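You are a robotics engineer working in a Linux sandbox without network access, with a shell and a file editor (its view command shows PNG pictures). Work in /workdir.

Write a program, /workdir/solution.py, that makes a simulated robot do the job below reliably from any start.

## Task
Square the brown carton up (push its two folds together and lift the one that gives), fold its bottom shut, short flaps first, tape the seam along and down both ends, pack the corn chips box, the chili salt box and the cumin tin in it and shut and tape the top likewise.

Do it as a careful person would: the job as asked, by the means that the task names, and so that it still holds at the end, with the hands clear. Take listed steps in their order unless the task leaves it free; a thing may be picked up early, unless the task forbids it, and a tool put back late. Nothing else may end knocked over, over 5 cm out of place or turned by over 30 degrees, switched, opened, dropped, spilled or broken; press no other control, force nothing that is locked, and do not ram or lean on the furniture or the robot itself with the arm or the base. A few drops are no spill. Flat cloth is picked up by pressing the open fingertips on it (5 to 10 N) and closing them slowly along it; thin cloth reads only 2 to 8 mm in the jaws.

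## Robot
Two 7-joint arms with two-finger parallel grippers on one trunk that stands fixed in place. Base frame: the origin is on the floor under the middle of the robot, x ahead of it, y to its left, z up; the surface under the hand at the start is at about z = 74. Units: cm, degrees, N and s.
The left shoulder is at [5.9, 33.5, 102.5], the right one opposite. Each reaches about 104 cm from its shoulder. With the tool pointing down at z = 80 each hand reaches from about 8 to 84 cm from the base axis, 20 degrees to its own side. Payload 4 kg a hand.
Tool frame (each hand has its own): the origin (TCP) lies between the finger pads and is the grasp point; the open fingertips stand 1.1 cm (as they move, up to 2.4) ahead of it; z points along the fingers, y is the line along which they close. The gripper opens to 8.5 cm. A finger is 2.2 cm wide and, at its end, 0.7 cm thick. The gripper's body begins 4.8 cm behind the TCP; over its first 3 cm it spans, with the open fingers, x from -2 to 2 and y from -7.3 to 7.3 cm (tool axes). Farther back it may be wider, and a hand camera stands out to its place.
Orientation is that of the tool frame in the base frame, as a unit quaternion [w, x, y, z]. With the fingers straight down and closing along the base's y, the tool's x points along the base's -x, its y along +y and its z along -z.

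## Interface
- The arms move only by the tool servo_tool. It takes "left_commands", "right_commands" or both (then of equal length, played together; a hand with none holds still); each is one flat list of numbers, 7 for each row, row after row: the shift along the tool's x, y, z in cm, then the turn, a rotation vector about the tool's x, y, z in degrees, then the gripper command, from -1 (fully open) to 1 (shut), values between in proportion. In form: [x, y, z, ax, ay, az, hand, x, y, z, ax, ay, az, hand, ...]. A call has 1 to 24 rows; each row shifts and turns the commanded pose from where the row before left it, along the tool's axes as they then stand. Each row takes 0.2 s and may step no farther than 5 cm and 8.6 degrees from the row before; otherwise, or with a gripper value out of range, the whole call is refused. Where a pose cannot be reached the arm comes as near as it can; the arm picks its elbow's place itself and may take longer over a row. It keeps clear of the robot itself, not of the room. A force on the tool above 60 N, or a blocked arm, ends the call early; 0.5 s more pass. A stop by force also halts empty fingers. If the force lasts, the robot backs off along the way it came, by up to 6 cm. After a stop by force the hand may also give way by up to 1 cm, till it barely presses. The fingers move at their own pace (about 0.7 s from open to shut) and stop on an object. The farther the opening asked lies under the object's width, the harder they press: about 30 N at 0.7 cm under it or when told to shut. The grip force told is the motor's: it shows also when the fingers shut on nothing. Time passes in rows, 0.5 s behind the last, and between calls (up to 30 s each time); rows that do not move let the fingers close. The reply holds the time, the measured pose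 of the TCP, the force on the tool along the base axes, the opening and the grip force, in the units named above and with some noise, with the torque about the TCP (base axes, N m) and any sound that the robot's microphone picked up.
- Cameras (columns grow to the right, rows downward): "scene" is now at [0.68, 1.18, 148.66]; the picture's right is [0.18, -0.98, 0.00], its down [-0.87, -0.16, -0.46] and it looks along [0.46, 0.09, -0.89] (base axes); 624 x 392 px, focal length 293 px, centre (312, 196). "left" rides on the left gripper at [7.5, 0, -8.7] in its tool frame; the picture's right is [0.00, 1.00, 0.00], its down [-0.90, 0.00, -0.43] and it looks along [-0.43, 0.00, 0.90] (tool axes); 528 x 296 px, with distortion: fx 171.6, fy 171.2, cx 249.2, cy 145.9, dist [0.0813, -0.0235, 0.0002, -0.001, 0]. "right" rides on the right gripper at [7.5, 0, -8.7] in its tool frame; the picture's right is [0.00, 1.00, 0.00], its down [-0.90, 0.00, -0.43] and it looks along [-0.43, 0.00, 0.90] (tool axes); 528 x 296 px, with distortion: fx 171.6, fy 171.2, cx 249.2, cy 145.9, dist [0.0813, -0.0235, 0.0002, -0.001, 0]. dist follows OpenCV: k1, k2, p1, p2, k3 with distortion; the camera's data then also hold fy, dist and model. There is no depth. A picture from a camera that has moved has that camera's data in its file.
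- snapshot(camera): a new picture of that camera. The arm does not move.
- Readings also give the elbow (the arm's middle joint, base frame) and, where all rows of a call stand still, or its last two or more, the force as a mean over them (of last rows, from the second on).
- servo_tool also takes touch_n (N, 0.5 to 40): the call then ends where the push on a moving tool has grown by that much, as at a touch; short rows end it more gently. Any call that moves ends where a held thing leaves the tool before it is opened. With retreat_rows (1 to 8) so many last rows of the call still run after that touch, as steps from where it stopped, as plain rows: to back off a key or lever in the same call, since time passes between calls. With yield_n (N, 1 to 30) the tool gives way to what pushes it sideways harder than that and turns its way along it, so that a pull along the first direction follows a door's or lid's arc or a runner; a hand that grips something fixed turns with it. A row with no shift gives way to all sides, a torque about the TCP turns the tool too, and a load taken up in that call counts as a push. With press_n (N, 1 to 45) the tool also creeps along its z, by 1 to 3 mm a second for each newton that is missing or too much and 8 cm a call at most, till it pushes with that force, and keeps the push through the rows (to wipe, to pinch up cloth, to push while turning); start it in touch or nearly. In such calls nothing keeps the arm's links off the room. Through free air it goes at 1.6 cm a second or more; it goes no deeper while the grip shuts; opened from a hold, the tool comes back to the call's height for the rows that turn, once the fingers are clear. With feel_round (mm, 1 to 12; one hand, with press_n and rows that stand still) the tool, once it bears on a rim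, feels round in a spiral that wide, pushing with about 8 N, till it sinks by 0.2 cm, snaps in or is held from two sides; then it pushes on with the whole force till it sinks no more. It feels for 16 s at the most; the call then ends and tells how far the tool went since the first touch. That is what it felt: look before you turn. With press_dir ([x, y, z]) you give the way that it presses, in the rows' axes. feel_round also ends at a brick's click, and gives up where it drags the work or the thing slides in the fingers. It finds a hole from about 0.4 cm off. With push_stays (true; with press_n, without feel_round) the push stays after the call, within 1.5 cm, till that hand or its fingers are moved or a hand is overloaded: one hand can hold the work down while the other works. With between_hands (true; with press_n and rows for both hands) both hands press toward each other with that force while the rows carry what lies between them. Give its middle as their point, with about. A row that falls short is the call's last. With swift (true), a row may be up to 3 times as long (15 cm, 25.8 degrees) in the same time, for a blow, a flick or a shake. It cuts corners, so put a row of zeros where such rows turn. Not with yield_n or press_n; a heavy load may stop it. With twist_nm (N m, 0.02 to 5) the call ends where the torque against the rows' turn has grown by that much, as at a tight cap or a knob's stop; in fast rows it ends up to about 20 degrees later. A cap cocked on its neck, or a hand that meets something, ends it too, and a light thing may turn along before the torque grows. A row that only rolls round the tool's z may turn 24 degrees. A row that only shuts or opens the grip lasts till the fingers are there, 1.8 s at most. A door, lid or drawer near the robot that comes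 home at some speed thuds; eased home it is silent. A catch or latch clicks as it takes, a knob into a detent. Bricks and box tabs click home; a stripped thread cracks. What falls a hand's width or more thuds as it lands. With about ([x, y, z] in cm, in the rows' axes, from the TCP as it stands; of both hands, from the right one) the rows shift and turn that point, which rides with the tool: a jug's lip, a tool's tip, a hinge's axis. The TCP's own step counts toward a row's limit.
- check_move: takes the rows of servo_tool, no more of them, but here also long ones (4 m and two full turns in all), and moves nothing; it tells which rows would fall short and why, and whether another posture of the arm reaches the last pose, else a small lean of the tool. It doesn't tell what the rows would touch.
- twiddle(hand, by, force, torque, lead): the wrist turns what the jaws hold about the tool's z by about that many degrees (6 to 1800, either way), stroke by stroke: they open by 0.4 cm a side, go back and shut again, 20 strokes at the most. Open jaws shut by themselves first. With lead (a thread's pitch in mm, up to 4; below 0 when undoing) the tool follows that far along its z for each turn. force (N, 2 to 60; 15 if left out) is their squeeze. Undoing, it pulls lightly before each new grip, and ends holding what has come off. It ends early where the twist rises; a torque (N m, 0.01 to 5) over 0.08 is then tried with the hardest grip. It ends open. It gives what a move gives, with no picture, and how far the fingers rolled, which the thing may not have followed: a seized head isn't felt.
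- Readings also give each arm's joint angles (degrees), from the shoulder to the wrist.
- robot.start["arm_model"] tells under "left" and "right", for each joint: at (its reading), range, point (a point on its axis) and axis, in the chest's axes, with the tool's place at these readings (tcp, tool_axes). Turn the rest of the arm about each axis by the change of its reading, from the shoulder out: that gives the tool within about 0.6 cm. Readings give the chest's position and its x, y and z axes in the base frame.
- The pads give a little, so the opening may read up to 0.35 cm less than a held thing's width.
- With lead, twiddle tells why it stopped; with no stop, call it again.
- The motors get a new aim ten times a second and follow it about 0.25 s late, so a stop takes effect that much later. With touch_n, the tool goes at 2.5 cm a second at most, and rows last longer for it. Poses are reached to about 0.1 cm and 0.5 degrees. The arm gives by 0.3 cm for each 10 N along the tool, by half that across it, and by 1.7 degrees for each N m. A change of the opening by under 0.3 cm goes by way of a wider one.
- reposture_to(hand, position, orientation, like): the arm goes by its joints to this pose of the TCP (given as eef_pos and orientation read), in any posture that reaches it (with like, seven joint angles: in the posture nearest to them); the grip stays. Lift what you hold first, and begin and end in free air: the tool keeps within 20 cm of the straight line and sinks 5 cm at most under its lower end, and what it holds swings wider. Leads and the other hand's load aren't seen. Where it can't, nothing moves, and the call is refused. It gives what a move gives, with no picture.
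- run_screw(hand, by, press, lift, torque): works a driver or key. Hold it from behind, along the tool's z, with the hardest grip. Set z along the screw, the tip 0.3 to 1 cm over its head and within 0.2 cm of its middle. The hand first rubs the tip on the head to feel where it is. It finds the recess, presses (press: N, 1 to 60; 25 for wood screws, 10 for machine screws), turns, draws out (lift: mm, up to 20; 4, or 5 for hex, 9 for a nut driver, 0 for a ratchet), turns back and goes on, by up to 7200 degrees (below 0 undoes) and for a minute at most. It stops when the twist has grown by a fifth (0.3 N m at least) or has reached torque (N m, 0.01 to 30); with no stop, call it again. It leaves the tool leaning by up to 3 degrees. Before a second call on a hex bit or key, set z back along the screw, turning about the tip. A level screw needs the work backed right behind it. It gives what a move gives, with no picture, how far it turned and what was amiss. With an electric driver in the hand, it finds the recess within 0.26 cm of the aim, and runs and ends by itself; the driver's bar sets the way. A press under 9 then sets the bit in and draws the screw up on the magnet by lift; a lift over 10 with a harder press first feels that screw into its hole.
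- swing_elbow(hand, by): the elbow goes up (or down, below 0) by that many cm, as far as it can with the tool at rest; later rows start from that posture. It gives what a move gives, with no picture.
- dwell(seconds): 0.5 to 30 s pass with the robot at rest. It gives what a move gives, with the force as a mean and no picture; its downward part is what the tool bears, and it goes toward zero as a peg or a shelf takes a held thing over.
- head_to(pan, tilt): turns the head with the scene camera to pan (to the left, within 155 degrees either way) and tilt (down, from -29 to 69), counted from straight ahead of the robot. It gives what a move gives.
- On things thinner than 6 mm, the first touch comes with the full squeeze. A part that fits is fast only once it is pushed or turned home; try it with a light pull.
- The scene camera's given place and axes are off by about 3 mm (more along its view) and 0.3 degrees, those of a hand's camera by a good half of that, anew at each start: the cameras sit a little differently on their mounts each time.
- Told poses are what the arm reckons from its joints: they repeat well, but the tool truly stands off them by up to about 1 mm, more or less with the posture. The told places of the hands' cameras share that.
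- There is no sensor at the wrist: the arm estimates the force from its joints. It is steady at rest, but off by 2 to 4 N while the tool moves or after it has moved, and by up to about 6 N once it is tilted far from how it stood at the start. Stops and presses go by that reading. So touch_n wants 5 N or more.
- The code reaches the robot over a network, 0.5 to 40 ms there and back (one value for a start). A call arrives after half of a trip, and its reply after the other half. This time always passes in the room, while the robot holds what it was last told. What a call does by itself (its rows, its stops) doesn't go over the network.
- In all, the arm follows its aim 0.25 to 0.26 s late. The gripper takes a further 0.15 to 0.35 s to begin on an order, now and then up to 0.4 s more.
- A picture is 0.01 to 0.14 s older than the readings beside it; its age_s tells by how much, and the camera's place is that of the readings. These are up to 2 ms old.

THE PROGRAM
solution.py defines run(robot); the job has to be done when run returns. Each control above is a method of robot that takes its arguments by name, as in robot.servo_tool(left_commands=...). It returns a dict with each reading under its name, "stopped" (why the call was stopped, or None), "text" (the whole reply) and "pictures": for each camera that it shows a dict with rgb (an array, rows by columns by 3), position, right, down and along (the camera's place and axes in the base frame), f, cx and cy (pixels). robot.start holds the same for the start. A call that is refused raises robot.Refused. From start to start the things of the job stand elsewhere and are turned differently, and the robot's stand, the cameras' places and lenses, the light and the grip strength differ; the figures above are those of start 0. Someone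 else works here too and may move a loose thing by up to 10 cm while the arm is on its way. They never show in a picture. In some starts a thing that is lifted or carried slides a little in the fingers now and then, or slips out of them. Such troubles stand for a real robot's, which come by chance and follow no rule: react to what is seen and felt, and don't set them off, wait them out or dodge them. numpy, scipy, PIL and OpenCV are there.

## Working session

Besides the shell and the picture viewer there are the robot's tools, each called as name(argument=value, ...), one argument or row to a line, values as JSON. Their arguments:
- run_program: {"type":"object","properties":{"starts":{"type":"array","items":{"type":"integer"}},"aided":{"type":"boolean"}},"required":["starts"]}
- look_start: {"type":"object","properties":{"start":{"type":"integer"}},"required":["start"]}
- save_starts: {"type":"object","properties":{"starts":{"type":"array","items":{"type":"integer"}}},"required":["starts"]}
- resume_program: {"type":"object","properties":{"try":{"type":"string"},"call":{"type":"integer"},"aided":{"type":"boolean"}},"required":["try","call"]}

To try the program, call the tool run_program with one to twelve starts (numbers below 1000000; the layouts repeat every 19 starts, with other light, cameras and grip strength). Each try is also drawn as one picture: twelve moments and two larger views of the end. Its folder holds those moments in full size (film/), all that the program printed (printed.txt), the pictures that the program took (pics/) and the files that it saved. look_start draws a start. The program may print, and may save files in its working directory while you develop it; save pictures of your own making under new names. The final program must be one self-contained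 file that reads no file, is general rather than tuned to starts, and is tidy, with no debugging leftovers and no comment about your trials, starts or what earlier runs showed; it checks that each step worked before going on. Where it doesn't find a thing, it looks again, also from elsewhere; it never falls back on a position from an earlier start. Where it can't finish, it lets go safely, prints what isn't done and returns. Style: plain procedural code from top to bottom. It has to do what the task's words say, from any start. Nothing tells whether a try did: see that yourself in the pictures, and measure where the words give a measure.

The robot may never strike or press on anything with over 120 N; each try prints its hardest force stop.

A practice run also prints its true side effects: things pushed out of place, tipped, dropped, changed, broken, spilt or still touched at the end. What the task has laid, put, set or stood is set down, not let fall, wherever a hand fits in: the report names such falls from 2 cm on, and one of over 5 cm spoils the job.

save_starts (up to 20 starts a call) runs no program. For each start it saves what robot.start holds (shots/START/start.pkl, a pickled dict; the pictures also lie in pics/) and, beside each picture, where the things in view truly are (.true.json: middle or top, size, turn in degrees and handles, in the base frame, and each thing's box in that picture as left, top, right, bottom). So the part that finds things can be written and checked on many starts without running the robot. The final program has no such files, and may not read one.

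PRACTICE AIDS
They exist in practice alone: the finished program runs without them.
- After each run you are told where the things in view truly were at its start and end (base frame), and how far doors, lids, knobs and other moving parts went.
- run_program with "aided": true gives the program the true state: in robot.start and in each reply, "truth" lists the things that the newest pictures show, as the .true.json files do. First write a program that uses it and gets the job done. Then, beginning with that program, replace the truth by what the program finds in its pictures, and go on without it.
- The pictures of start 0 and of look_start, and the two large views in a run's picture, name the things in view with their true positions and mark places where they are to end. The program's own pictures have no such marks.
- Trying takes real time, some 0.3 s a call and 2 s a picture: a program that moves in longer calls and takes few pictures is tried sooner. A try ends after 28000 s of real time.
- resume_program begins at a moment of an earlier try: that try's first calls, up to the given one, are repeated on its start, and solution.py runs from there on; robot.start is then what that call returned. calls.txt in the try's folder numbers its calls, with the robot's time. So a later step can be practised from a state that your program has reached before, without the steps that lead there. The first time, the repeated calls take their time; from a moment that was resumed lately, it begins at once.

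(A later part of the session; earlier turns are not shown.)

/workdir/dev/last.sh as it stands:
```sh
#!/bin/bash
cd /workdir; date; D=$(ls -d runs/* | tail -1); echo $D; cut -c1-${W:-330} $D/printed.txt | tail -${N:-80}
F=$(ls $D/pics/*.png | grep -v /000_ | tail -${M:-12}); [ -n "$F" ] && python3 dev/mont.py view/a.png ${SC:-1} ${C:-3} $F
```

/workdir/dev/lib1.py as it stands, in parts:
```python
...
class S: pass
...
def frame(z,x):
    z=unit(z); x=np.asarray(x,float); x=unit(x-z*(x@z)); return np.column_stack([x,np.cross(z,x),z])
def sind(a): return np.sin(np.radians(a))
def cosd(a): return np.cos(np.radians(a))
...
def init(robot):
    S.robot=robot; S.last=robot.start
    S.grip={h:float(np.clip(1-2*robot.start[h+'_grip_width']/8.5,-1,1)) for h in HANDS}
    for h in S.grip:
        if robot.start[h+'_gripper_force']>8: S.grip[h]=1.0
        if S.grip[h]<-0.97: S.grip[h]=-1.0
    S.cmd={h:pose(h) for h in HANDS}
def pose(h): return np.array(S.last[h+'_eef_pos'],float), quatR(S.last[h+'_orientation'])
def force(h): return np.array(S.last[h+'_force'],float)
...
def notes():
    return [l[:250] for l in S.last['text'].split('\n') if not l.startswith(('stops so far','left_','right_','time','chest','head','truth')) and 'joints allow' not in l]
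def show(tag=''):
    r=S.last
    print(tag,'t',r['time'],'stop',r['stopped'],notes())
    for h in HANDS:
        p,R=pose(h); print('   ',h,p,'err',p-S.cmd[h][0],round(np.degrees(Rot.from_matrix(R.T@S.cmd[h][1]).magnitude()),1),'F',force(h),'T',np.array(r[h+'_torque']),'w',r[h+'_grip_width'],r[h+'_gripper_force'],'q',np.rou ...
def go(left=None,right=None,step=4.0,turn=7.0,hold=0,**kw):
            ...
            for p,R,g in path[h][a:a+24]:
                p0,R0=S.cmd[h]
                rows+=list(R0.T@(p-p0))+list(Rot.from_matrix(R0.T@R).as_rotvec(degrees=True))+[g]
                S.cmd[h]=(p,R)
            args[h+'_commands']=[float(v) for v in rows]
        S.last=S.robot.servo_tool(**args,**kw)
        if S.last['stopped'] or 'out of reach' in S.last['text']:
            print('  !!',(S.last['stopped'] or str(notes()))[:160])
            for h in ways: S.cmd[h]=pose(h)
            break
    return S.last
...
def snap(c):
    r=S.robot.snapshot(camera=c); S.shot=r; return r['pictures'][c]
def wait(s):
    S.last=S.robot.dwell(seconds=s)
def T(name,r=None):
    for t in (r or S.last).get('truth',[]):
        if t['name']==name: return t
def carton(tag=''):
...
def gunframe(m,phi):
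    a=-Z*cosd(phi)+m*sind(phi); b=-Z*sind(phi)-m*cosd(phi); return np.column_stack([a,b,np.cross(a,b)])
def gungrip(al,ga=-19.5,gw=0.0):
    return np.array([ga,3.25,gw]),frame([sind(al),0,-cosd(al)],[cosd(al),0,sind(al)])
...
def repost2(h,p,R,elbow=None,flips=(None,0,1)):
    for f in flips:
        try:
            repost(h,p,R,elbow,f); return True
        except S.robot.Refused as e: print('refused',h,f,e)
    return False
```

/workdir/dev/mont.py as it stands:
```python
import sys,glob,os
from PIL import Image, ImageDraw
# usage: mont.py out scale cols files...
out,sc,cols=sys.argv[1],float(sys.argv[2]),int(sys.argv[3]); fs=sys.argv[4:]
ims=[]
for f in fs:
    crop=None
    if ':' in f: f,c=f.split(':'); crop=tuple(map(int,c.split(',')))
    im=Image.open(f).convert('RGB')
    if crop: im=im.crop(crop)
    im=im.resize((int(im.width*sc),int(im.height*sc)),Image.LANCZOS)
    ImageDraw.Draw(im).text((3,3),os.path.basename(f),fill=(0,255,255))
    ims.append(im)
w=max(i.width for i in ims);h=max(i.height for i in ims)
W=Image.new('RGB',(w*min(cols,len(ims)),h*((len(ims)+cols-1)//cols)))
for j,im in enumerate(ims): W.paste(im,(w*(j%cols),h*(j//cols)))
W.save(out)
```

View /workdir/view/a.png

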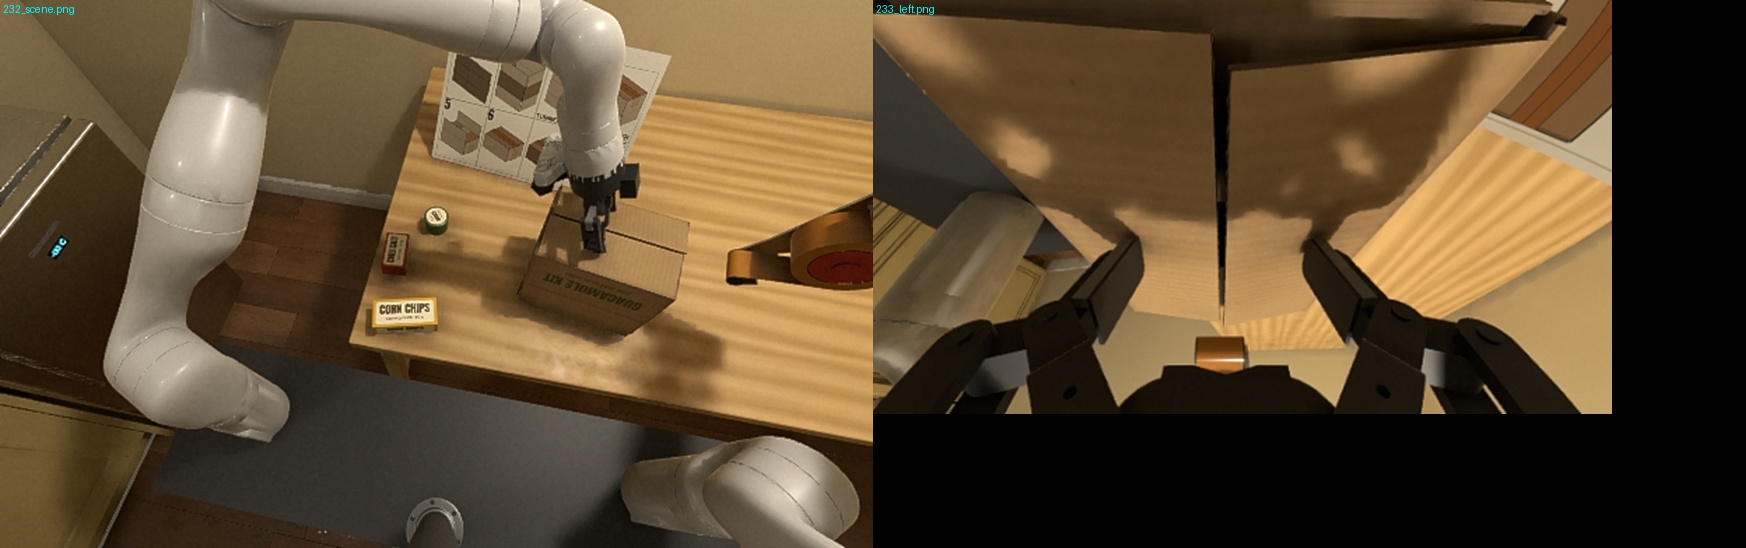

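```bash
cd /workdir; cat > dev/e16.py <<'E'
def run(robot):
    init(robot); wait(.5)
    c=np.array([41.7,-21.0,91.9]); a=np.radians(-100.3); u=np.array([np.cos(a),np.sin(a),0]); v=np.cross(Z,u)
    RL=frame(-Z*cosd(25)+u*sind(25),-u)
    def hold(s,z): return (c+s*u+z*Z-RL@np.array([1.1,0,1.1]),RL,-1)
    for z in(-.8,-1.1,-1.4,-1.7,-2):
        go(left=[hold(-3,z)],step=.6,hold=2); carton(f'{z}')
        if force('left')[2]>18: break
    g,Rg=gungrip(44,-19.0,0.3); m=-u
    def gun(s,z,ph): 
        G=gunframe(m,ph); return (c+s*u+z*Z+G@g,G@Rg)
    def say(t): carton(t); print('     ',[n for n in notes()])
    go(right=[gun(14,-5.5,10)],step=1.5,hold=2); f0=force('right'); print(f0)
    for d in(0,.3,.6,.9,1.2,1.5):
        go(right=[gun(12.6-d,-5.5,10)],step=.3,hold=3); say(f'in {d}')
        if (force('right')-f0)@u>8: break
    snap('scene')
    for z in(-4,-2,0): go(right=[gun(12.6-d,z,10)],step=.4); say(f'z {z}')
    snap('scene')
    go(right=[gun(11.4+(1.2-d)*cosd(a),(1.2-d)*sind(a),10) for a in(30,60)]+[gun(11,.8,10)],step=.3); say('corner')
    for s in (9,7,5): go(right=[gun(s,.8,10)],step=.4); say(f's {s}')
    snap('scene'); snap('left'); show()
E
cat dev/lib1.py dev/e16.py > solution.py
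```

```text
(no output)
```

resume_program(
  try="030_start0",
  call=190,
  aided=true,
)

```text
start 0: the program ran to its end; ended at 487 s after 20 calls; force stops 0; side effects: carton back bottom is still touched; carton front bottom is still touched; tape gun is still touched; picture: runs/031_start0/film.png
truly, at the start (base frame, cm): brown carton middle [39.3, -9.0, 74.2], turned -102.0 degrees; corn chips box middle [27.6, 12.2, 76.0], turned -76.0 degrees; brown carton inside top [35.0, -8.1, 81.8], turned -102.0 degrees; chili salt box middle [40.7, 17.2, 75.8], turned 5.0 degrees; cumin tin middle [50.2, 10.6, 75.9], turned -141.0 degrees; brown carton back top flap middle [44.9, -25.5, 75.1], turned to 0.0 degrees (shut 90.0, open 0.0); brown carton back wall middle [36.2, -23.7, 75.1], turned to 178.0 degrees (shut 90.0, open 0.0); brown carton front top flap middle [48.0, -10.9, 74.2], turned to 0.0 degrees (shut 90.0, open 0.0); brown carton left top flap middle [48.4, -7.4, 74.8], turned to 0.0 degrees (shut 90.0, open 0.0); brown carton left wall middle [40.1, -5.6, 74.8], turned to 2.0 degrees (shut 90.0, open 0.0); brown carton back bottom flap middle [27.5, -21.8, 75.1], turned to 0.0 degrees (shut 90.0, open 0.0); brown carton front bottom flap middle [30.7, -7.2, 74.2], turned to 0.0 degrees (shut 90.0, open 0.0); red tape gun middle [47.4, -52.3, 76.9], turned 25.0 degrees; carton leaflet middle [75.8, -6.7, 87.3], turned -99.0 degrees; brown carton left bottom flap middle [31.8, -3.8, 74.8], turned to 0.0 degrees (shut 90.0, open 0.0)
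truly, at the end (base frame, cm): brown carton middle [34.2, -19.2, 86.6], turned -101.0 degrees; corn chips box middle [27.6, 12.2, 76.0], turned -76.0 degrees; brown carton inside top [41.7, -20.6, 91.1], turned -101.0 degrees; chili salt box middle [40.7, 17.2, 75.8], turned 5.0 degrees; cumin tin middle [50.2, 10.6, 75.9], turned -141.0 degrees; brown carton front bottom flap middle [37.9, -19.9, 91.7], turned to 90.5 degrees (shut 90.0, open 0.0); brown carton back bottom flap middle [45.4, -21.8, 91.7], turned to 90.4 degrees (shut 90.0, open 0.0); brown carton left bottom flap middle [42.9, -13.6, 91.0], turned to 94.3 degrees (shut 90.0, open 0.0); red tape gun middle [38.7, -35.4, 105.8], turned -126.0 degrees; brown carton right bottom flap middle [40.4, -28.1, 91.1], turned to 93.2 degrees (shut 90.0, open 0.0); brown carton back wall middle [49.2, -22.5, 86.6], turned to 92.0 degrees (shut 90.0, open 0.0); brown carton left wall middle [43.8, -9.9, 86.6], turned to 88.0 degrees (shut 90.0, open 0.0); brown carton right wall middle [39.6, -31.9, 86.6], turned to 88.0 degrees (shut 90.0, open 0.0); brown carton front top flap middle [34.2, -19.2, 77.8], turned to 0.6 degrees (shut 90.0, open 0.0); brown carton right top flap middle [39.6, -31.9, 78.2], turned to -0.0 degrees (shut 90.0, open 0.0); carton leaflet middle [75.8, -6.7, 87.3], turned -99.0 degrees
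truly, parts that move: brown carton back top flap turns from 90 (shut) to 0 (open) degrees: 0 at the start, 0 to 0.9 on the way, 0.7 at the end; brown carton back wall turns from 90 (shut) to 0 (open) degrees: 178 at the start, 91.9 to 178 on the way, 92 at the end; brown carton front top flap turns from 90 (shut) to 0 (open) degrees: 0 at the start, 0 to 0.9 on the way, 0.6 at the end; brown carton left top flap turns from 90 (shut) to 0 (open) degrees: 0 at the start, 0 to 0 on the way, -0 at the end; brown carton left wall turns from 90 (shut) to 0 (open) degrees: 2 at the start, 2 to 88.1 on the way, 88 at the end; brown carton back bottom flap turns from 90 (shut) to 0 (open) degrees: 0 at the start, 0 to 90.4 on the way, 90.4 at the end; brown carton front bottom flap turns from 90 (shut) to 0 (open) degrees: 0 at the start, 0 to 90.5 on the way, 90.5 at the end; brown carton left bottom flap turns from 90 (shut) to 0 (open) degrees: 0 at the start, 0 to 94.3 on the way, 94.3 at the end
tF1 tK1 tL-0 wK92 wL88 wR88 | FL [-2.  -2.1 15.7] FR [ 4.2  0.9 -7.7]
-1.1 t466.7 c [34.2, -19.3, 86.6] yaw -100.0 tilt 90 | bF90 bK90 bL94 bR93 tF1 tK1 tL-0 wK92 wL88 wR88 | FL [-1.7 -1.4 17.9] FR [ 3.9  0.7 -7.6]
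-1.4 t467.9 c [34.2, -19.3, 86.6] yaw -100.0 tilt 90 | bF90 bK90 bL94 bR93 tF1 tK1 tL-0 wK92 wL88 wR88 | FL [-2.  -0.2 22.2] FR [ 3.7  1.1 -7.4]
[ 0.5  1.5 -7.1]
in 0 t472.1 c [34.2, -19.3, 86.6] yaw -100.0 tilt 90 | bF90 bK90 bL94 bR93 tF1 tK1 tL-0 wK92 wL88 wR88 | FL [-2.3  0.6 21.2] FR [ 2.4  1.  -6.6]
      []
in 0.3 t473.5 c [34.2, -19.3, 86.6] yaw -100.0 tilt 90 | bF90 bK90 bL94 bR93 tF1 tK1 tL-0 wK92 wL88 wR88 | FL [-1.9  0.9 21.5] FR [ 0.3 -1.  -5.5]
      []
in 0.6 t474.8 c [34.2, -19.3, 86.6] yaw -100.0 tilt 90 | bF90 bK90 bL94 bR93 tF1 tK1 tL-0 wK92 wL88 wR88 | FL [-1.7  0.6 21.3] FR [ 2.8 -3.1 -5.7]
      []
in 0.9 t476.2 c [34.2, -19.3, 86.6] yaw -100.0 tilt 90 | bF90 bK90 bL94 bR93 tF1 tK1 tL-0 wK92 wL88 wR88 | FL [-2.4  0.6 21.4] FR [ 0.5 -6.8 -5.6]
      []
z -4 t477.5 c [34.2, -19.3, 86.6] yaw -100.0 tilt 90 | bF90 bK90 bL94 bR93 tF1 tK1 tR-0 wK92 wL88 wR88 | FL [-1.4  0.5 21.5] FR [ 2.1 -4.  -9.2]
      ['heard: rip']
z -2 t479.1 c [34.2, -19.3, 86.6] yaw -100.0 tilt 90 | bF90 bK90 bL94 bR93 tF1 tK1 tR-0 wK92 wL88 wR88 | FL [-1.5  0.1 22.7] FR [ 1.6 -2.8 -7.1]
      ['heard: rip']
z 0 t480.6 c [34.2, -19.3, 86.6] yaw -100.0 tilt 90 | bF90 bK90 bL94 bR93 tF1 tK1 tR-0 wK92 wL88 wR88 | FL [-2.1  0.9 23. ] FR [-0.2 -2.7 -7.4]
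      ['heard: rip']
corner t482.2 c [34.2, -19.3, 86.6] yaw -100.0 tilt 90 | bF90 bK90 bL94 bR93 tF1 tK1 tL-0 wK92 wL88 wR88 | FL [-1.6  0.2 22.5] FR [ 1.3 -5.4 -3.4]
      ['heard: rip']
s 9 t483.7 c [34.2, -19.3, 86.6] yaw -100.0 tilt 90 | bF90 bK90 bL94 bR93 tF1 tK1 tL-0 wK92 wL88 wR88 | FL [-2.  -0.1 22.7] FR [  1.4 -13.4   4.2]
      []
s 7 t485.3 c [34.1, -19.3, 86.6] yaw -100.0 tilt 90 | bF90 bK90 bL94 bR93 tF1 tK0 tL-0 wK92 wL88 wR88 | FL [-2.1  0.8 22.9] FR [  1.1 -12.6   9.9]
      []
s 5 t486.8 c [34.2, -19.2, 86.6] yaw -101.0 tilt 90 | bF90 bK90 bL94 bR93 tF1 tK1 tL-0 wK92 wL88 wR88 | FL [-1.9  2.5 23.1] FR [  1.2 -10.4  -5.8]
      []
 t 486.8 stop None []
    left [ 42.19 -18.63  93.01] err [ 0.05 -0.06  1.05] 0.5 F [-1.9  2.5 23.1] T [ 0.   -0.12  0.3 ] w 8.8 5.2 q [  22   47  -46   77   18   49 -141] el [ 35.  22. 131.]
    right [ 39.25 -32.75 110.7 ] err [-0.1  -0.49 -0.15] 3.9 F [  1.2 -10.4  -5.8] T [-2.18  0.46  0.28] w 3.47 29.0 q [-147   28 -163  132   39   36  128] el [-11. -42. 140.]
```

```bash
cd /workdir; N=60 W=200 M=4 C=2 SC=1.4 dev/last.sh | head -16; tail -1 $(ls -d runs/* | tail -1)/calls.txt
```

```text
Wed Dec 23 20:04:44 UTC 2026
runs/031_start0
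-0.8 t465.6 c [34.2, -19.3, 86.6] yaw -100.0 tilt 90 | bF90 bK90 bL94 bR93 tF1 tK1 tL-0 wK92 wL88 wR88 | FL [-2.  -2.1 15.7] FR [ 4.2  0.9 -7.7]
-1.1 t466.7 c [34.2, -19.3, 86.6] yaw -100.0 tilt 90 | bF90 bK90 bL94 bR93 tF1 tK1 tL-0 wK92 wL88 wR88 | FL [-1.7 -1.4 17.9] FR [ 3.9  0.7 -7.6]
-1.4 t467.9 c [34.2, -19.3, 86.6] yaw -100.0 tilt 90 | bF90 bK90 bL94 bR93 tF1 tK1 tL-0 wK92 wL88 wR88 | FL [-2.  -0.2 22.2] FR [ 3.7  1.1 -7.4]
[ 0.5  1.5 -7.1]
in 0 t472.1 c [34.2, -19.3, 86.6] yaw -100.0 tilt 90 | bF90 bK90 bL94 bR93 tF1 tK1 tL-0 wK92 wL88 wR88 | FL [-2.3  0.6 21.2] FR [ 2.4  1.  -6.6]
      []
in 0.3 t473.5 c [34.2, -19.3, 86.6] yaw -100.0 tilt 90 | bF90 bK90 bL94 bR93 tF1 tK1 tL-0 wK92 wL88 wR88 | FL [-1.9  0.9 21.5] FR [ 0.3 -1.  -5.5]
      []
in 0.6 t474.8 c [34.2, -19.3, 86.6] yaw -100.0 tilt 90 | bF90 bK90 bL94 bR93 tF1 tK1 tL-0 wK92 wL88 wR88 | FL [-1.7  0.6 21.3] FR [ 2.8 -3.1 -5.7]
      []
in 0.9 t476.2 c [34.2, -19.3, 86.6] yaw -100.0 tilt 90 | bF90 bK90 bL94 bR93 tF1 tK1 tL-0 wK92 wL88 wR88 | FL [-2.4  0.6 21.4] FR [ 0.5 -6.8 -5.6]
      []
z -4 t477.5 c [34.2, -19.3, 86.6] yaw -100.0 tilt 90 | bF90 bK90 bL94 bR93 tF1 tK1 tR-0 wK92 wL88 wR88 | FL [-1.4  0.5 21.5] FR [ 2.1 -4.  -9.2]
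      ['heard: rip']
210 486.9 s snapshot
```

View /workdir/view/a.png

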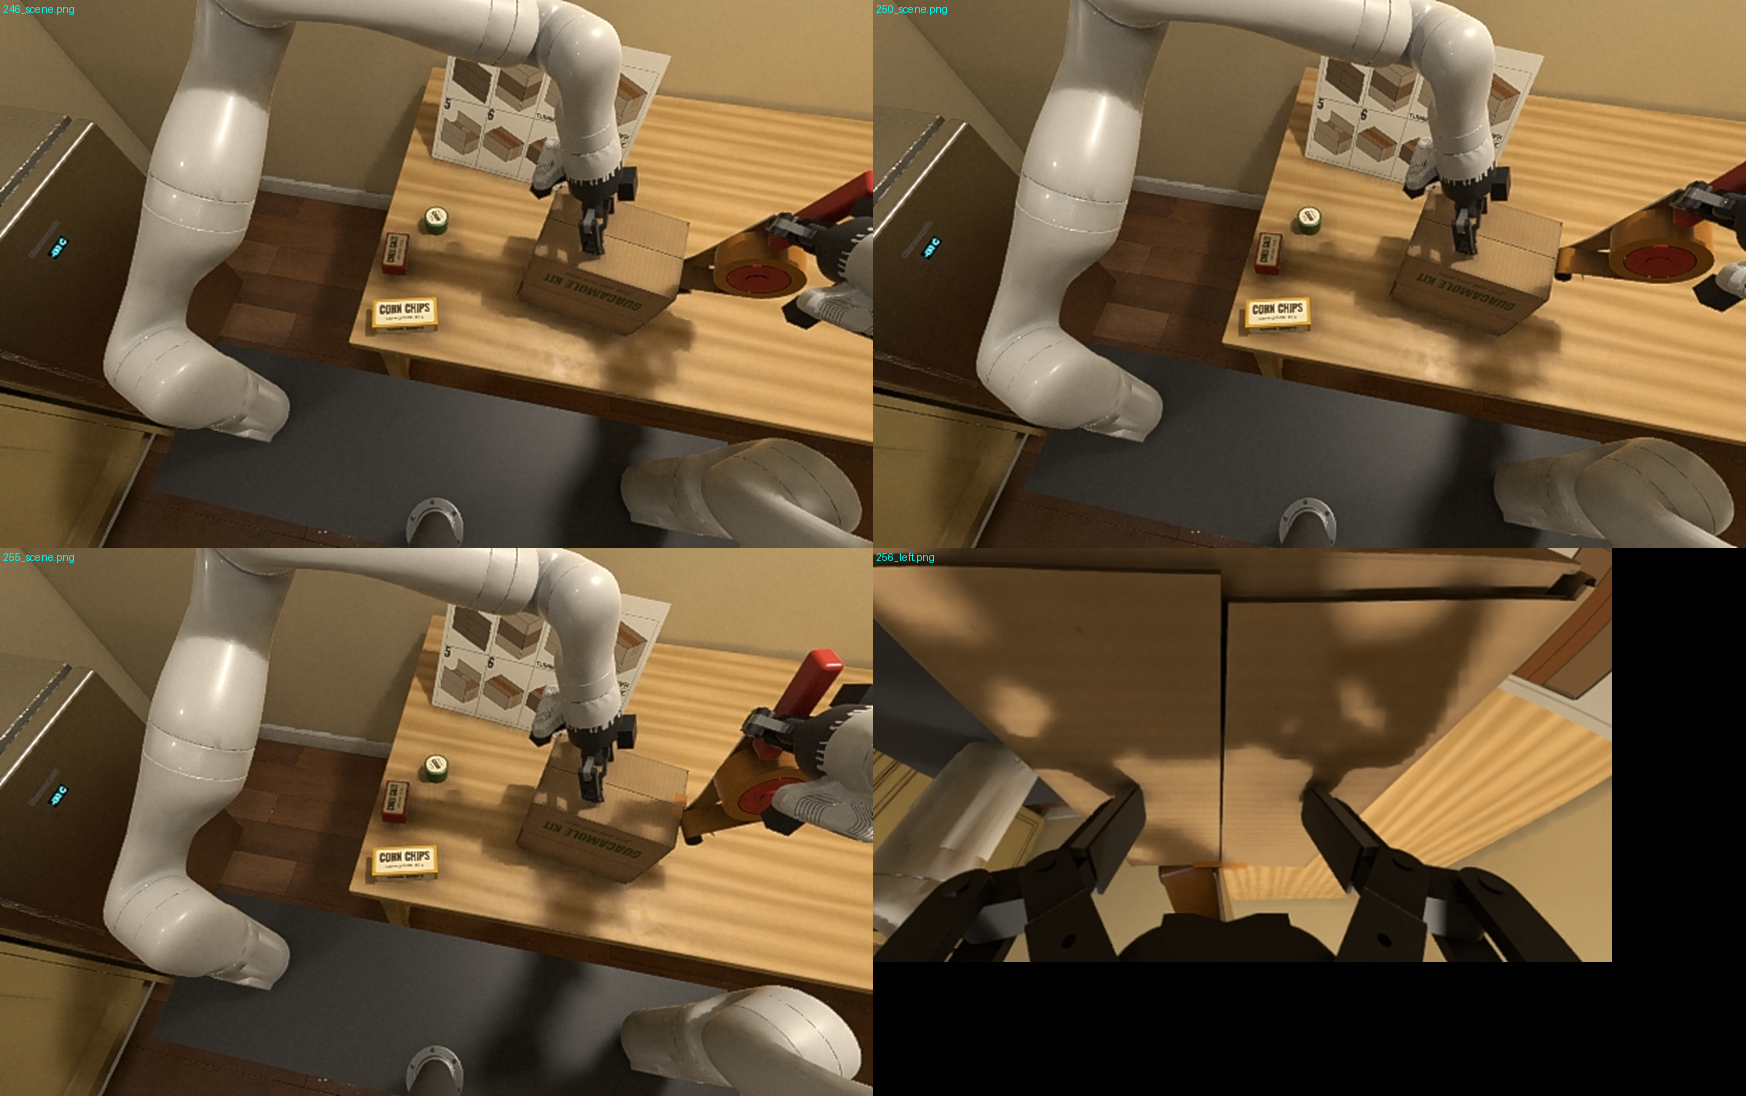

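```bash
cd /workdir; tail -9 runs/031_start0/calls.txt; cat > dev/e17.py <<'E'
def run(robot):
    init(robot); S.grip['left']=-1
    c=np.array([41.7,-21.0,91.9]); a=np.radians(-100.3); u=np.array([np.cos(a),np.sin(a),0]); v=np.cross(Z,u)
    g,Rg=gungrip(44,-19.0,0.3); m=-u
    def gun(s,z,ph): 
        G=gunframe(m,ph); return (c+s*u+z*Z+G@g,G@Rg)
    def say(t): carton(t); print('     ',[n for n in notes()],S.last['right_grip_width'])
    go(right=[gun(12.0,.8,10),gun(12,1.5,10),gun(10.5,1.5,5)],step=.3); say('corner')
    for z in(1.2,.9,.6,.3):
        go(right=[gun(10.5,z,5)],step=.3,hold=2); say(f'z {z}')
        if force('right')[2]>2: break
    for s in (8,6,4): go(right=[gun(s,z,5)],step=.4); say(f's {s}')
    snap('scene'); snap('left')
    pl,Rl=pose('left')
    go(left=[(pl+2*Z,Rl),(pl+5*Z-4*u,Rl)],step=.5); say('left up'); snap('left')
    go(left=[(pl+14*Z-30*u+8*v,Rl)]); say('left up')
    for s,ph in ((0,-5),(-4,-20),(-8,-35),(-11,-45)): go(right=[gun(s,z,ph)],step=.4,turn=2); say(f's {s}')
    snap('scene'); snap('left'); show()
E
cat dev/lib1.py dev/e17.py > solution.py
```

```text
202 479.1 s servo_tool
203 480.6 s servo_tool
204 480.6 s snapshot
205 482.2 s servo_tool
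206 483.7 s servo_tool
207 485.3 s servo_tool
208 486.8 s servo_tool
209 486.9 s snapshot
210 486.9 s snapshot
```

resume_program(
  try="031_start0",
  call=203,
  aided=true,
)

```text
start 0: the program ran to its end; ended at 516 s after 18 calls; force stops 0; side effects: tape gun is still touched; picture: runs/032_start0/film.png
truly, at the start (base frame, cm): brown carton middle [39.3, -9.0, 74.2], turned -102.0 degrees; corn chips box middle [27.6, 12.2, 76.0], turned -76.0 degrees; brown carton inside top [35.0, -8.1, 81.8], turned -102.0 degrees; chili salt box middle [40.7, 17.2, 75.8], turned 5.0 degrees; cumin tin middle [50.2, 10.6, 75.9], turned -141.0 degrees; brown carton back top flap middle [44.9, -25.5, 75.1], turned to 0.0 degrees (shut 90.0, open 0.0); brown carton back wall middle [36.2, -23.7, 75.1], turned to 178.0 degrees (shut 90.0, open 0.0); brown carton front top flap middle [48.0, -10.9, 74.2], turned to 0.0 degrees (shut 90.0, open 0.0); brown carton left top flap middle [48.4, -7.4, 74.8], turned to 0.0 degrees (shut 90.0, open 0.0); brown carton left wall middle [40.1, -5.6, 74.8], turned to 2.0 degrees (shut 90.0, open 0.0); brown carton back bottom flap middle [27.5, -21.8, 75.1], turned to 0.0 degrees (shut 90.0, open 0.0); brown carton front bottom flap middle [30.7, -7.2, 74.2], turned to 0.0 degrees (shut 90.0, open 0.0); red tape gun middle [47.4, -52.3, 76.9], turned 25.0 degrees; carton leaflet middle [75.8, -6.7, 87.3], turned -99.0 degrees; brown carton left bottom flap middle [31.8, -3.8, 74.8], turned to 0.0 degrees (shut 90.0, open 0.0)
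truly, at the end (base frame, cm): brown carton middle [34.1, -19.3, 86.6], turned -101.0 degrees; corn chips box middle [27.6, 12.2, 76.0], turned -76.0 degrees; chili salt box middle [40.7, 17.2, 75.8], turned 5.0 degrees; cumin tin middle [50.2, 10.6, 75.9], turned -141.0 degrees; red tape gun middle [44.4, -3.4, 107.5], turned -99.0 degrees; brown carton left bottom flap middle [42.8, -13.7, 91.0], turned to 94.3 degrees (shut 90.0, open 0.0); brown carton left wall middle [43.7, -10.0, 86.6], turned to 87.8 degrees (shut 90.0, open 0.0); brown carton front bottom flap middle [37.9, -20.0, 91.7], turned to 90.4 degrees (shut 90.0, open 0.0); brown carton back bottom flap middle [45.4, -22.0, 91.7], turned to 90.3 degrees (shut 90.0, open 0.0); brown carton back wall middle [49.1, -22.7, 86.6], turned to 92.2 degrees (shut 90.0, open 0.0); brown carton left top flap middle [43.7, -10.0, 78.2], turned to -0.0 degrees (shut 90.0, open 0.0); carton leaflet middle [75.8, -6.7, 87.3], turned -99.0 degrees
truly, parts that move: brown carton back top flap turns from 90 (shut) to 0 (open) degrees: 0 at the start, 0 to 0 on the way, 0 at the end; brown carton back wall turns from 90 (shut) to 0 (open) degrees: 178 at the start, 92.2 to 178 on the way, 92.2 at the end; brown carton front top flap turns from 90 (shut) to 0 (open) degrees: 0 at the start, 0 to 0.9 on the way, 0.9 at the end; brown carton left top flap turns from 90 (shut) to 0 (open) degrees: 0 at the start, 0 to 0 on the way, -0 at the end; brown carton left wall turns from 90 (shut) to 0 (open) degrees: 2 at the start, 2 to 87.8 on the way, 87.8 at the end; brown carton back bottom flap turns from 90 (shut) to 0 (open) degrees: 0 at the start, 0 to 90.4 on the way, 90.3 at the end; brown carton front bottom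 flap turns from 90 (shut) to 0 (open) degrees: 0 at the start, 0 to 90.5 on the way, 90.4 at the end; brown carton left bottom flap turns from 90 (shut) to 0 (open) degrees: 0 at the start, 0 to 94.3 on the way, 94.3 at the end
4.2, -19.3, 86.6] yaw -100.0 tilt 90 | bF90 bK90 bL94 bR93 tF1 tL-0 tR-0 wK92 wL88 wR88 | FL [-1.7 -1.3 21.8] FR [ 1.4  1.6 -6.2]
      [] 2.2
z 0.9 t486.8 c [34.2, -19.3, 86.6] yaw -100.0 tilt 90 | bF90 bK90 bL94 bR93 tF1 tL-0 tR-0 wK92 wL88 wR88 | FL [-1.6 -1.2 21.9] FR [ 2.3  0.1 -0.1]
      [] 2.2
z 0.6 t488.0 c [34.2, -19.3, 86.6] yaw -100.0 tilt 90 | bF90 bK90 bL94 bR93 tF1 tL-0 tR-0 wK92 wL88 wR88 | FL [-1.8 -0.9 21.8] FR [ 2.8 -0.3  3.3]
      [] 2.2
s 8 t489.9 c [34.2, -19.3, 86.6] yaw -100.0 tilt 90 | bF90 bK90 bL94 bR93 tF1 tL-0 tR-0 wK92 wL88 wR88 | FL [-0.9 -0.9 21.7] FR [ 3.3 -1.7  1.9]
      ['heard: rip, rip'] 2.2
s 6 t491.4 c [34.2, -19.3, 86.6] yaw -100.0 tilt 90 | bF90 bK90 bL94 bR93 tF1 tL-0 tR-0 wK92 wL88 wR88 | FL [-0.4 -0.2 21.2] FR [3.4 0.6 1. ]
      ['heard: rip'] 2.2
s 4 t493.0 c [34.2, -19.3, 86.6] yaw -100.0 tilt 90 | bF90 bK90 bL94 bR93 tF1 tL-0 tR-0 wK92 wL88 wR88 | FL [-0.8 -0.9 21. ] FR [ 1.2  0.7 -0.7]
      ['heard: rip'] 2.2
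  !! stopped in row 6 (left hand): the held thing left the tool; the commanded pose is now the measured one
left up t494.6 c [34.1, -19.3, 86.6] yaw -101.0 tilt 90 | bF90 bK90 bL94 bR93 tF1 tL-0 tR-0 wK92 wL88 wR88 | FL [-1.7  0.5  2.3] FR [ 1.5  1.5 -5.1]
      ['stopped in row 6 (left hand): the held thing left the tool; the commanded pose is now the measured one'] 2.2
left up t497.8 c [34.1, -19.3, 86.6] yaw -101.0 tilt 90 | bF90 bK90 bL94 bR93 tF1 tR-0 wK92 wL88 wR88 | FL [-0.7 -0.2  0. ] FR [ 3.7  1.4 -5.4]
      [] 2.2
s 0 t502.1 c [34.1, -19.3, 86.6] yaw -101.0 tilt 90 | bF90 bK90 bL94 bR93 tF1 tR-0 wK92 wL88 wR88 | FL [-0.7  0.9 -0.6] FR [ 1.8  1.4 -5.6]
      [] 2.2
s -4 t507.2 c [34.1, -19.3, 86.6] yaw -101.0 tilt 90 | bF90 bK90 bL94 bR93 tF1 tL-0 wK92 wL88 wR88 | FL [-1.2  0.5 -0.6] FR [ 3.   2.5 -7.1]
      [] 2.2
s -8 t512.4 c [34.1, -19.3, 86.6] yaw -101.0 tilt 90 | bF90 bK90 bL94 bR93 tF1 tL-0 wK92 wL88 wR88 | FL [-0.1  0.2 -0.8] FR [ 1.6  2.2 -6.8]
      ['heard: snap'] 2.2
s -11 t516.1 c [34.1, -19.3, 86.6] yaw -101.0 tilt 90 | bF90 bK90 bL94 bR93 tF1 tL-0 wK92 wL88 wR88 | FL [-1.5  0.7  0.6] FR [ 2.7  2.8 -7.8]
      [] 2.2
 t 516.1 stop None []
    left [ 55.53   9.25 106.86] err [ 0.12 -0.08 -0.18] 0.2 F [-1.5  0.7  0.6] T [-0.17 -0.18  0.18] w 8.53 0.1 q [ -14   41  -56   64   10   80 -112] el [ 32.  40. 135.]
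    right [ 45.11   1.31 110.03] err [-0.25  0.48  1.8 ] 2.5 F [ 2.7  2.8 -7.8] T [-0.36 -0.23 -0.18] w 2.2 29.7 q [ -96  -41 -147   69   37   87  127] el [  7.  -5. 134.]
```

```bash
cd /workdir; N=60 W=200 M=5 C=2 SC=1.4 dev/last.sh | head -8; tail -1 $(ls -d runs/* | tail -1)/calls.txt
```

```text
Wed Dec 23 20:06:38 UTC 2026
runs/032_start0
corner t484.6 c [34.2, -19.3, 86.6] yaw -100.0 tilt 90 | bF90 bK90 bL94 bR93 tF1 tL-0 tR-0 wK92 wL88 wR88 | FL [-1.9 -1.4 21.9] FR [ 1.4  1.8 -6. ]
      ['heard: rip'] 2.2
z 1.2 t485.7 c [34.2, -19.3, 86.6] yaw -100.0 tilt 90 | bF90 bK90 bL94 bR93 tF1 tL-0 tR-0 wK92 wL88 wR88 | FL [-1.7 -1.3 21.8] FR [ 1.4  1.6 -6.2]
      [] 2.2
z 0.9 t486.8 c [34.2, -19.3, 86.6] yaw -100.0 tilt 90 | bF90 bK90 bL94 bR93 tF1 tL-0 tR-0 wK92 wL88 wR88 | FL [-1.6 -1.2 21.9] FR [ 2.3  0.1 -0.1]
      [] 2.2
221 516.2 s snapshot
```

View /workdir/view/a.png

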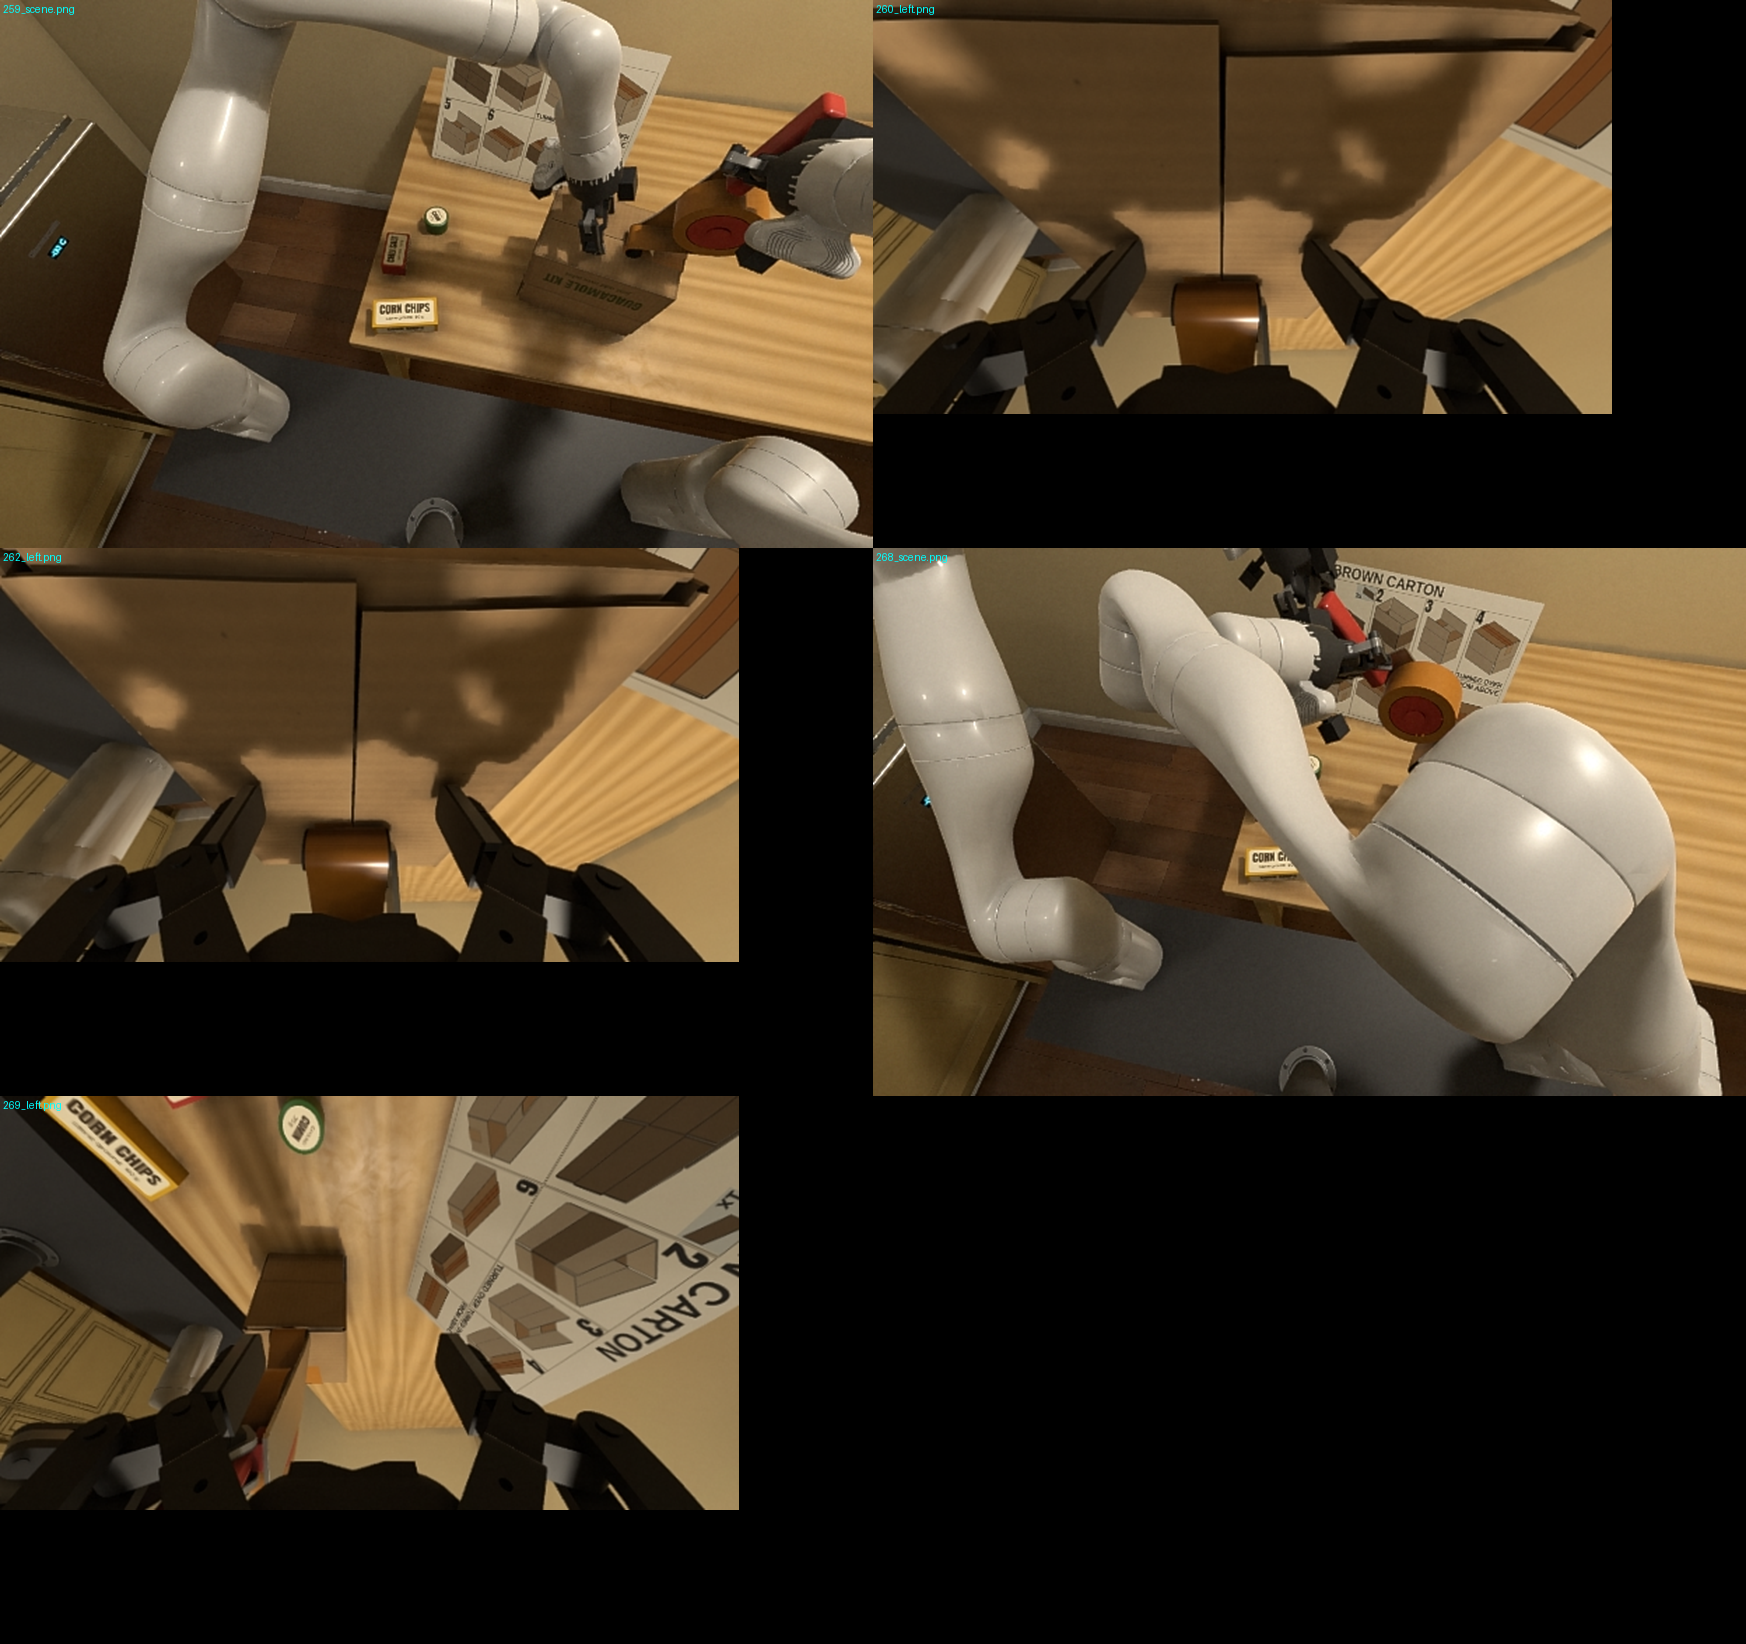

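```bash
cd /workdir; sed -i "s/            for h in ways: S.cmd\[h\]=pose(h)/            for h in HANDS: S.cmd[h]=pose(h)/" dev/lib1.py; cat > dev/e18.py <<'E'
def run(robot):
    init(robot); S.grip['left']=-1
    c=np.array([41.7,-21.0,91.9]); a=np.radians(-100.3); u=np.array([np.cos(a),np.sin(a),0]); v=np.cross(Z,u)
    g,Rg=gungrip(44,-19.0,0.3); m=u
    def gun(s,z,ph): 
        G=gunframe(m,ph); return (c+s*u+z*Z+G@g,G@Rg)
    def say(t): carton(t); print('     ',[n for n in notes()],S.last['right_grip_width'])
    RL=frame(-Z*cosd(25)+u*sind(25),-u)
    def hold(s,z): return (c+s*u+z*Z-RL@np.array([1.1,0,1.1]),RL,-1)
    for i in range(2): go(left=[hold(-3,3)],step=1)
    go(left=[hold(-8,3)]); go(left=[hold(-8,-1.2)],step=.6)
    p,R=pose('right'); go(right=[(p+15*u+4*Z+8*v,R)])
    repost2('right',*gun(25,8,-20)); show()
    go(right=[gun(4,4,-20)],step=2,hold=2); print(T('red tape gun'),c+4*u+4*Z+gunframe(m,-20)@np.array([-14.15,5.05,0])); f0=force('right')[2]
    for z in(1.5,1.2,.9,.6,.3,0):
        go(right=[gun(4,z,-20)],step=.5,hold=2); say(f'z {z}')
        if force('right')[2]>f0+8: break
    for s,ph in ((6,-25),(8,-35),(10.5,-45)): go(right=[gun(s,z,ph)],step=.4,turn=2); say(f's {s}')
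    snap('scene'); snap('left'); show()
E
cat dev/lib1.py dev/e18.py > solution.py
```

```text
(no output)
```

resume_program(
  try="030_start0",
  call=190,
  aided=true,
)

```text
start 0: the program ran to its end; ended at 492 s after 21 calls; force stops 0; side effects: carton back bottom is still touched; carton front bottom is still touched; tape gun is still touched; picture: runs/033_start0/film.png
truly, at the start (base frame, cm): brown carton middle [39.3, -9.0, 74.2], turned -102.0 degrees; corn chips box middle [27.6, 12.2, 76.0], turned -76.0 degrees; brown carton inside top [35.0, -8.1, 81.8], turned -102.0 degrees; chili salt box middle [40.7, 17.2, 75.8], turned 5.0 degrees; cumin tin middle [50.2, 10.6, 75.9], turned -141.0 degrees; brown carton back top flap middle [44.9, -25.5, 75.1], turned to 0.0 degrees (shut 90.0, open 0.0); brown carton back wall middle [36.2, -23.7, 75.1], turned to 178.0 degrees (shut 90.0, open 0.0); brown carton front top flap middle [48.0, -10.9, 74.2], turned to 0.0 degrees (shut 90.0, open 0.0); brown carton left top flap middle [48.4, -7.4, 74.8], turned to 0.0 degrees (shut 90.0, open 0.0); brown carton left wall middle [40.1, -5.6, 74.8], turned to 2.0 degrees (shut 90.0, open 0.0); brown carton back bottom flap middle [27.5, -21.8, 75.1], turned to 0.0 degrees (shut 90.0, open 0.0); brown carton front bottom flap middle [30.7, -7.2, 74.2], turned to 0.0 degrees (shut 90.0, open 0.0); red tape gun middle [47.4, -52.3, 76.9], turned 25.0 degrees; carton leaflet middle [75.8, -6.7, 87.3], turned -99.0 degrees; brown carton left bottom flap middle [31.8, -3.8, 74.8], turned to 0.0 degrees (shut 90.0, open 0.0)
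truly, at the end (base frame, cm): brown carton middle [34.3, -19.1, 86.7], turned -99.0 degrees; corn chips box middle [27.6, 12.2, 76.0], turned -76.0 degrees; brown carton inside top [41.9, -20.4, 91.1], turned -99.0 degrees; chili salt box middle [40.7, 17.2, 75.8], turned 5.0 degrees; cumin tin middle [50.2, 10.6, 75.9], turned -141.0 degrees; brown carton left bottom flap middle [42.9, -13.4, 91.0], turned to 94.3 degrees (shut 90.0, open 0.0); red tape gun middle [38.7, -34.4, 104.8], turned 49.0 degrees; brown carton left wall middle [43.7, -9.7, 86.6], turned to 87.5 degrees (shut 90.0, open 0.0); brown carton front bottom flap middle [38.1, -19.8, 91.7], turned to 90.4 degrees (shut 90.0, open 0.0); brown carton back bottom flap middle [45.6, -21.6, 91.7], turned to 90.4 degrees (shut 90.0, open 0.0); brown carton back wall middle [49.4, -22.3, 86.7], turned to 92.5 degrees (shut 90.0, open 0.0); brown carton right bottom flap middle [40.8, -28.0, 91.1], turned to 93.2 degrees (shut 90.0, open 0.0); brown carton left top flap middle [43.7, -9.7, 78.1], turned to -0.0 degrees (shut 90.0, open 0.0); brown carton front top flap middle [34.3, -19.2, 77.8], turned to 0.2 degrees (shut 90.0, open 0.0); brown carton right wall middle [40.0, -31.7, 86.7], turned to 87.5 degrees (shut 90.0, open 0.0); carton leaflet middle [75.8, -6.7, 87.3], turned -99.0 degrees
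truly, parts that move: brown carton back top flap turns from 90 (shut) to 0 (open) degrees: 0 at the start, 0 to 0 on the way, 0 at the end; brown carton back wall turns from 90 (shut) to 0 (open) degrees: 178 at the start, 92.2 to 178 on the way, 92.5 at the end; brown carton front top flap turns from 90 (shut) to 0 (open) degrees: 0 at the start, 0 to 0.9 on the way, 0.2 at the end; brown carton left top flap turns from 90 (shut) to 0 (open) degrees: 0 at the start, 0 to 0 on the way, -0 at the end; brown carton left wall turns from 90 (shut) to 0 (open) degrees: 2 at the start, 2 to 87.8 on the way, 87.5 at the end; brown carton back bottom flap turns from 90 (shut) to 0 (open) degrees: 0 at the start, 0 to 90.4 on the way, 90.4 at the end; brown carton front bottom flap turns from 90 (shut) to 0 (open) degrees: 0 at the start, 0 to 90.4 on the way, 90.4 at the end; brown carton left bottom flap turns from 90 (shut) to 0 (open) degrees: 0 at the start, 0 to 94.3 on the way, 94.3 at the end
proached as far as the arm can: row 1 (row 1: joint 6 at its end (1 is at the shoulder); short by 0.4 cm and 2.0 degrees)']
z 0.3 t477.9 c [34.1, -19.1, 86.6] yaw -100.0 tilt 90 | bF90 bK90 bL94 bR93 tF1 tL-0 tR-0 wK92 wL88 wR88 | FL [-0.6  0.1 10.8] FR [ 0.7  1.9 -6. ]
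      ['right hand out of reach, approached as far as the arm can: row 1 (row 1: joint 6 at its end (1 is at the shoulder); short by 0.4 cm and 2.0 degrees)'] 2.2
  !! ['right hand out of reach, approached as far as the arm can: row 1 (row 1: joint 6 at its end (1 is at the shoulder); short by 0.4 cm and 2.0 degrees)']
z 0 t478.7 c [34.1, -19.1, 86.6] yaw -100.0 tilt 90 | bF90 bK90 bL94 bR93 tF1 tL-0 tR-0 wK92 wL88 wR88 | FL [-0.8  0.5 11.7] FR [-0.1  2.1 -6.5]
      ['right hand out of reach, approached as far as the arm can: row 1 (row 1: joint 6 at its end (1 is at the shoulder); short by 0.4 cm and 2.0 degrees)'] 2.2
  !! ['right hand out of reach, approached as far as the arm can: row 3 (row 3: joint 6 at its end (1 is at the shoulder); short by 0.4 cm and 3.0 degrees)']
s 6 t485.1 c [34.1, -19.1, 86.6] yaw -100.0 tilt 90 | bF90 bK90 bL94 bR93 tF1 tL-0 tR-0 wK92 wL88 wR88 | FL [-0.6  0.  11.2] FR [-0.7  0.8 -4.4]
      ['right hand out of reach, approached as far as the arm can: row 3 (row 3: joint 6 at its end (1 is at the shoulder); short by 0.4 cm and 3.0 degrees)'] 2.2
s 8 t490.5 c [34.3, -19.1, 86.7] yaw -99.0 tilt 90 | bF90 bK90 bL94 bR93 tF0 tL-0 tR-0 wK92 wL88 wR88 | FL [-0.4  2.4 11.1] FR [-1.5 -5.2 -3.8]
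      [] 2.39
  !! ['right hand out of reach, approached as far as the arm can: row 2 (row 2: joint 1, 6 at its end (1 is at the shoulder); short by 0.4 cm and 1.0 degrees)']
s 10.5 t491.4 c [34.3, -19.1, 86.7] yaw -99.0 tilt 90 | bF90 bK90 bL94 bR93 tF0 tL-0 tR-0 wK92 wL88 wR88 | FL [ 0.3  1.6 11.3] FR [-0.8 -2.6 -4.9]
      ['right hand out of reach, approached as far as the arm can: row 2 (row 2: joint 1, 6 at its end (1 is at the shoulder); short by 0.4 cm and 1.0 degrees)'] 2.39
 t 491.4 stop None ['right hand out of reach, approached as far as the arm can: row 2 (row 2: joint 1, 6 at its end (1 is at the shoulder); short by 0.4 cm and 1.0 degrees)']
    left [ 43.18 -13.7   93.04] err [0. 0. 0.] 0.0 F [ 0.3  1.6 11.3] T [-0.09  0.05  0.19] w 8.77 4.4 q [  15   44  -47   83   16   47 -137] el [ 34.  26. 133.]
    right [ 37.97 -37.63 108.6 ] err [0. 0. 0.] 0.0 F [-0.8 -2.6 -4.9] T [-1.06  0.34  0.15] w 2.39 29.7 q [-175  -31 -147   72   -9  117   48] el [ 28. -29. 138.]
```

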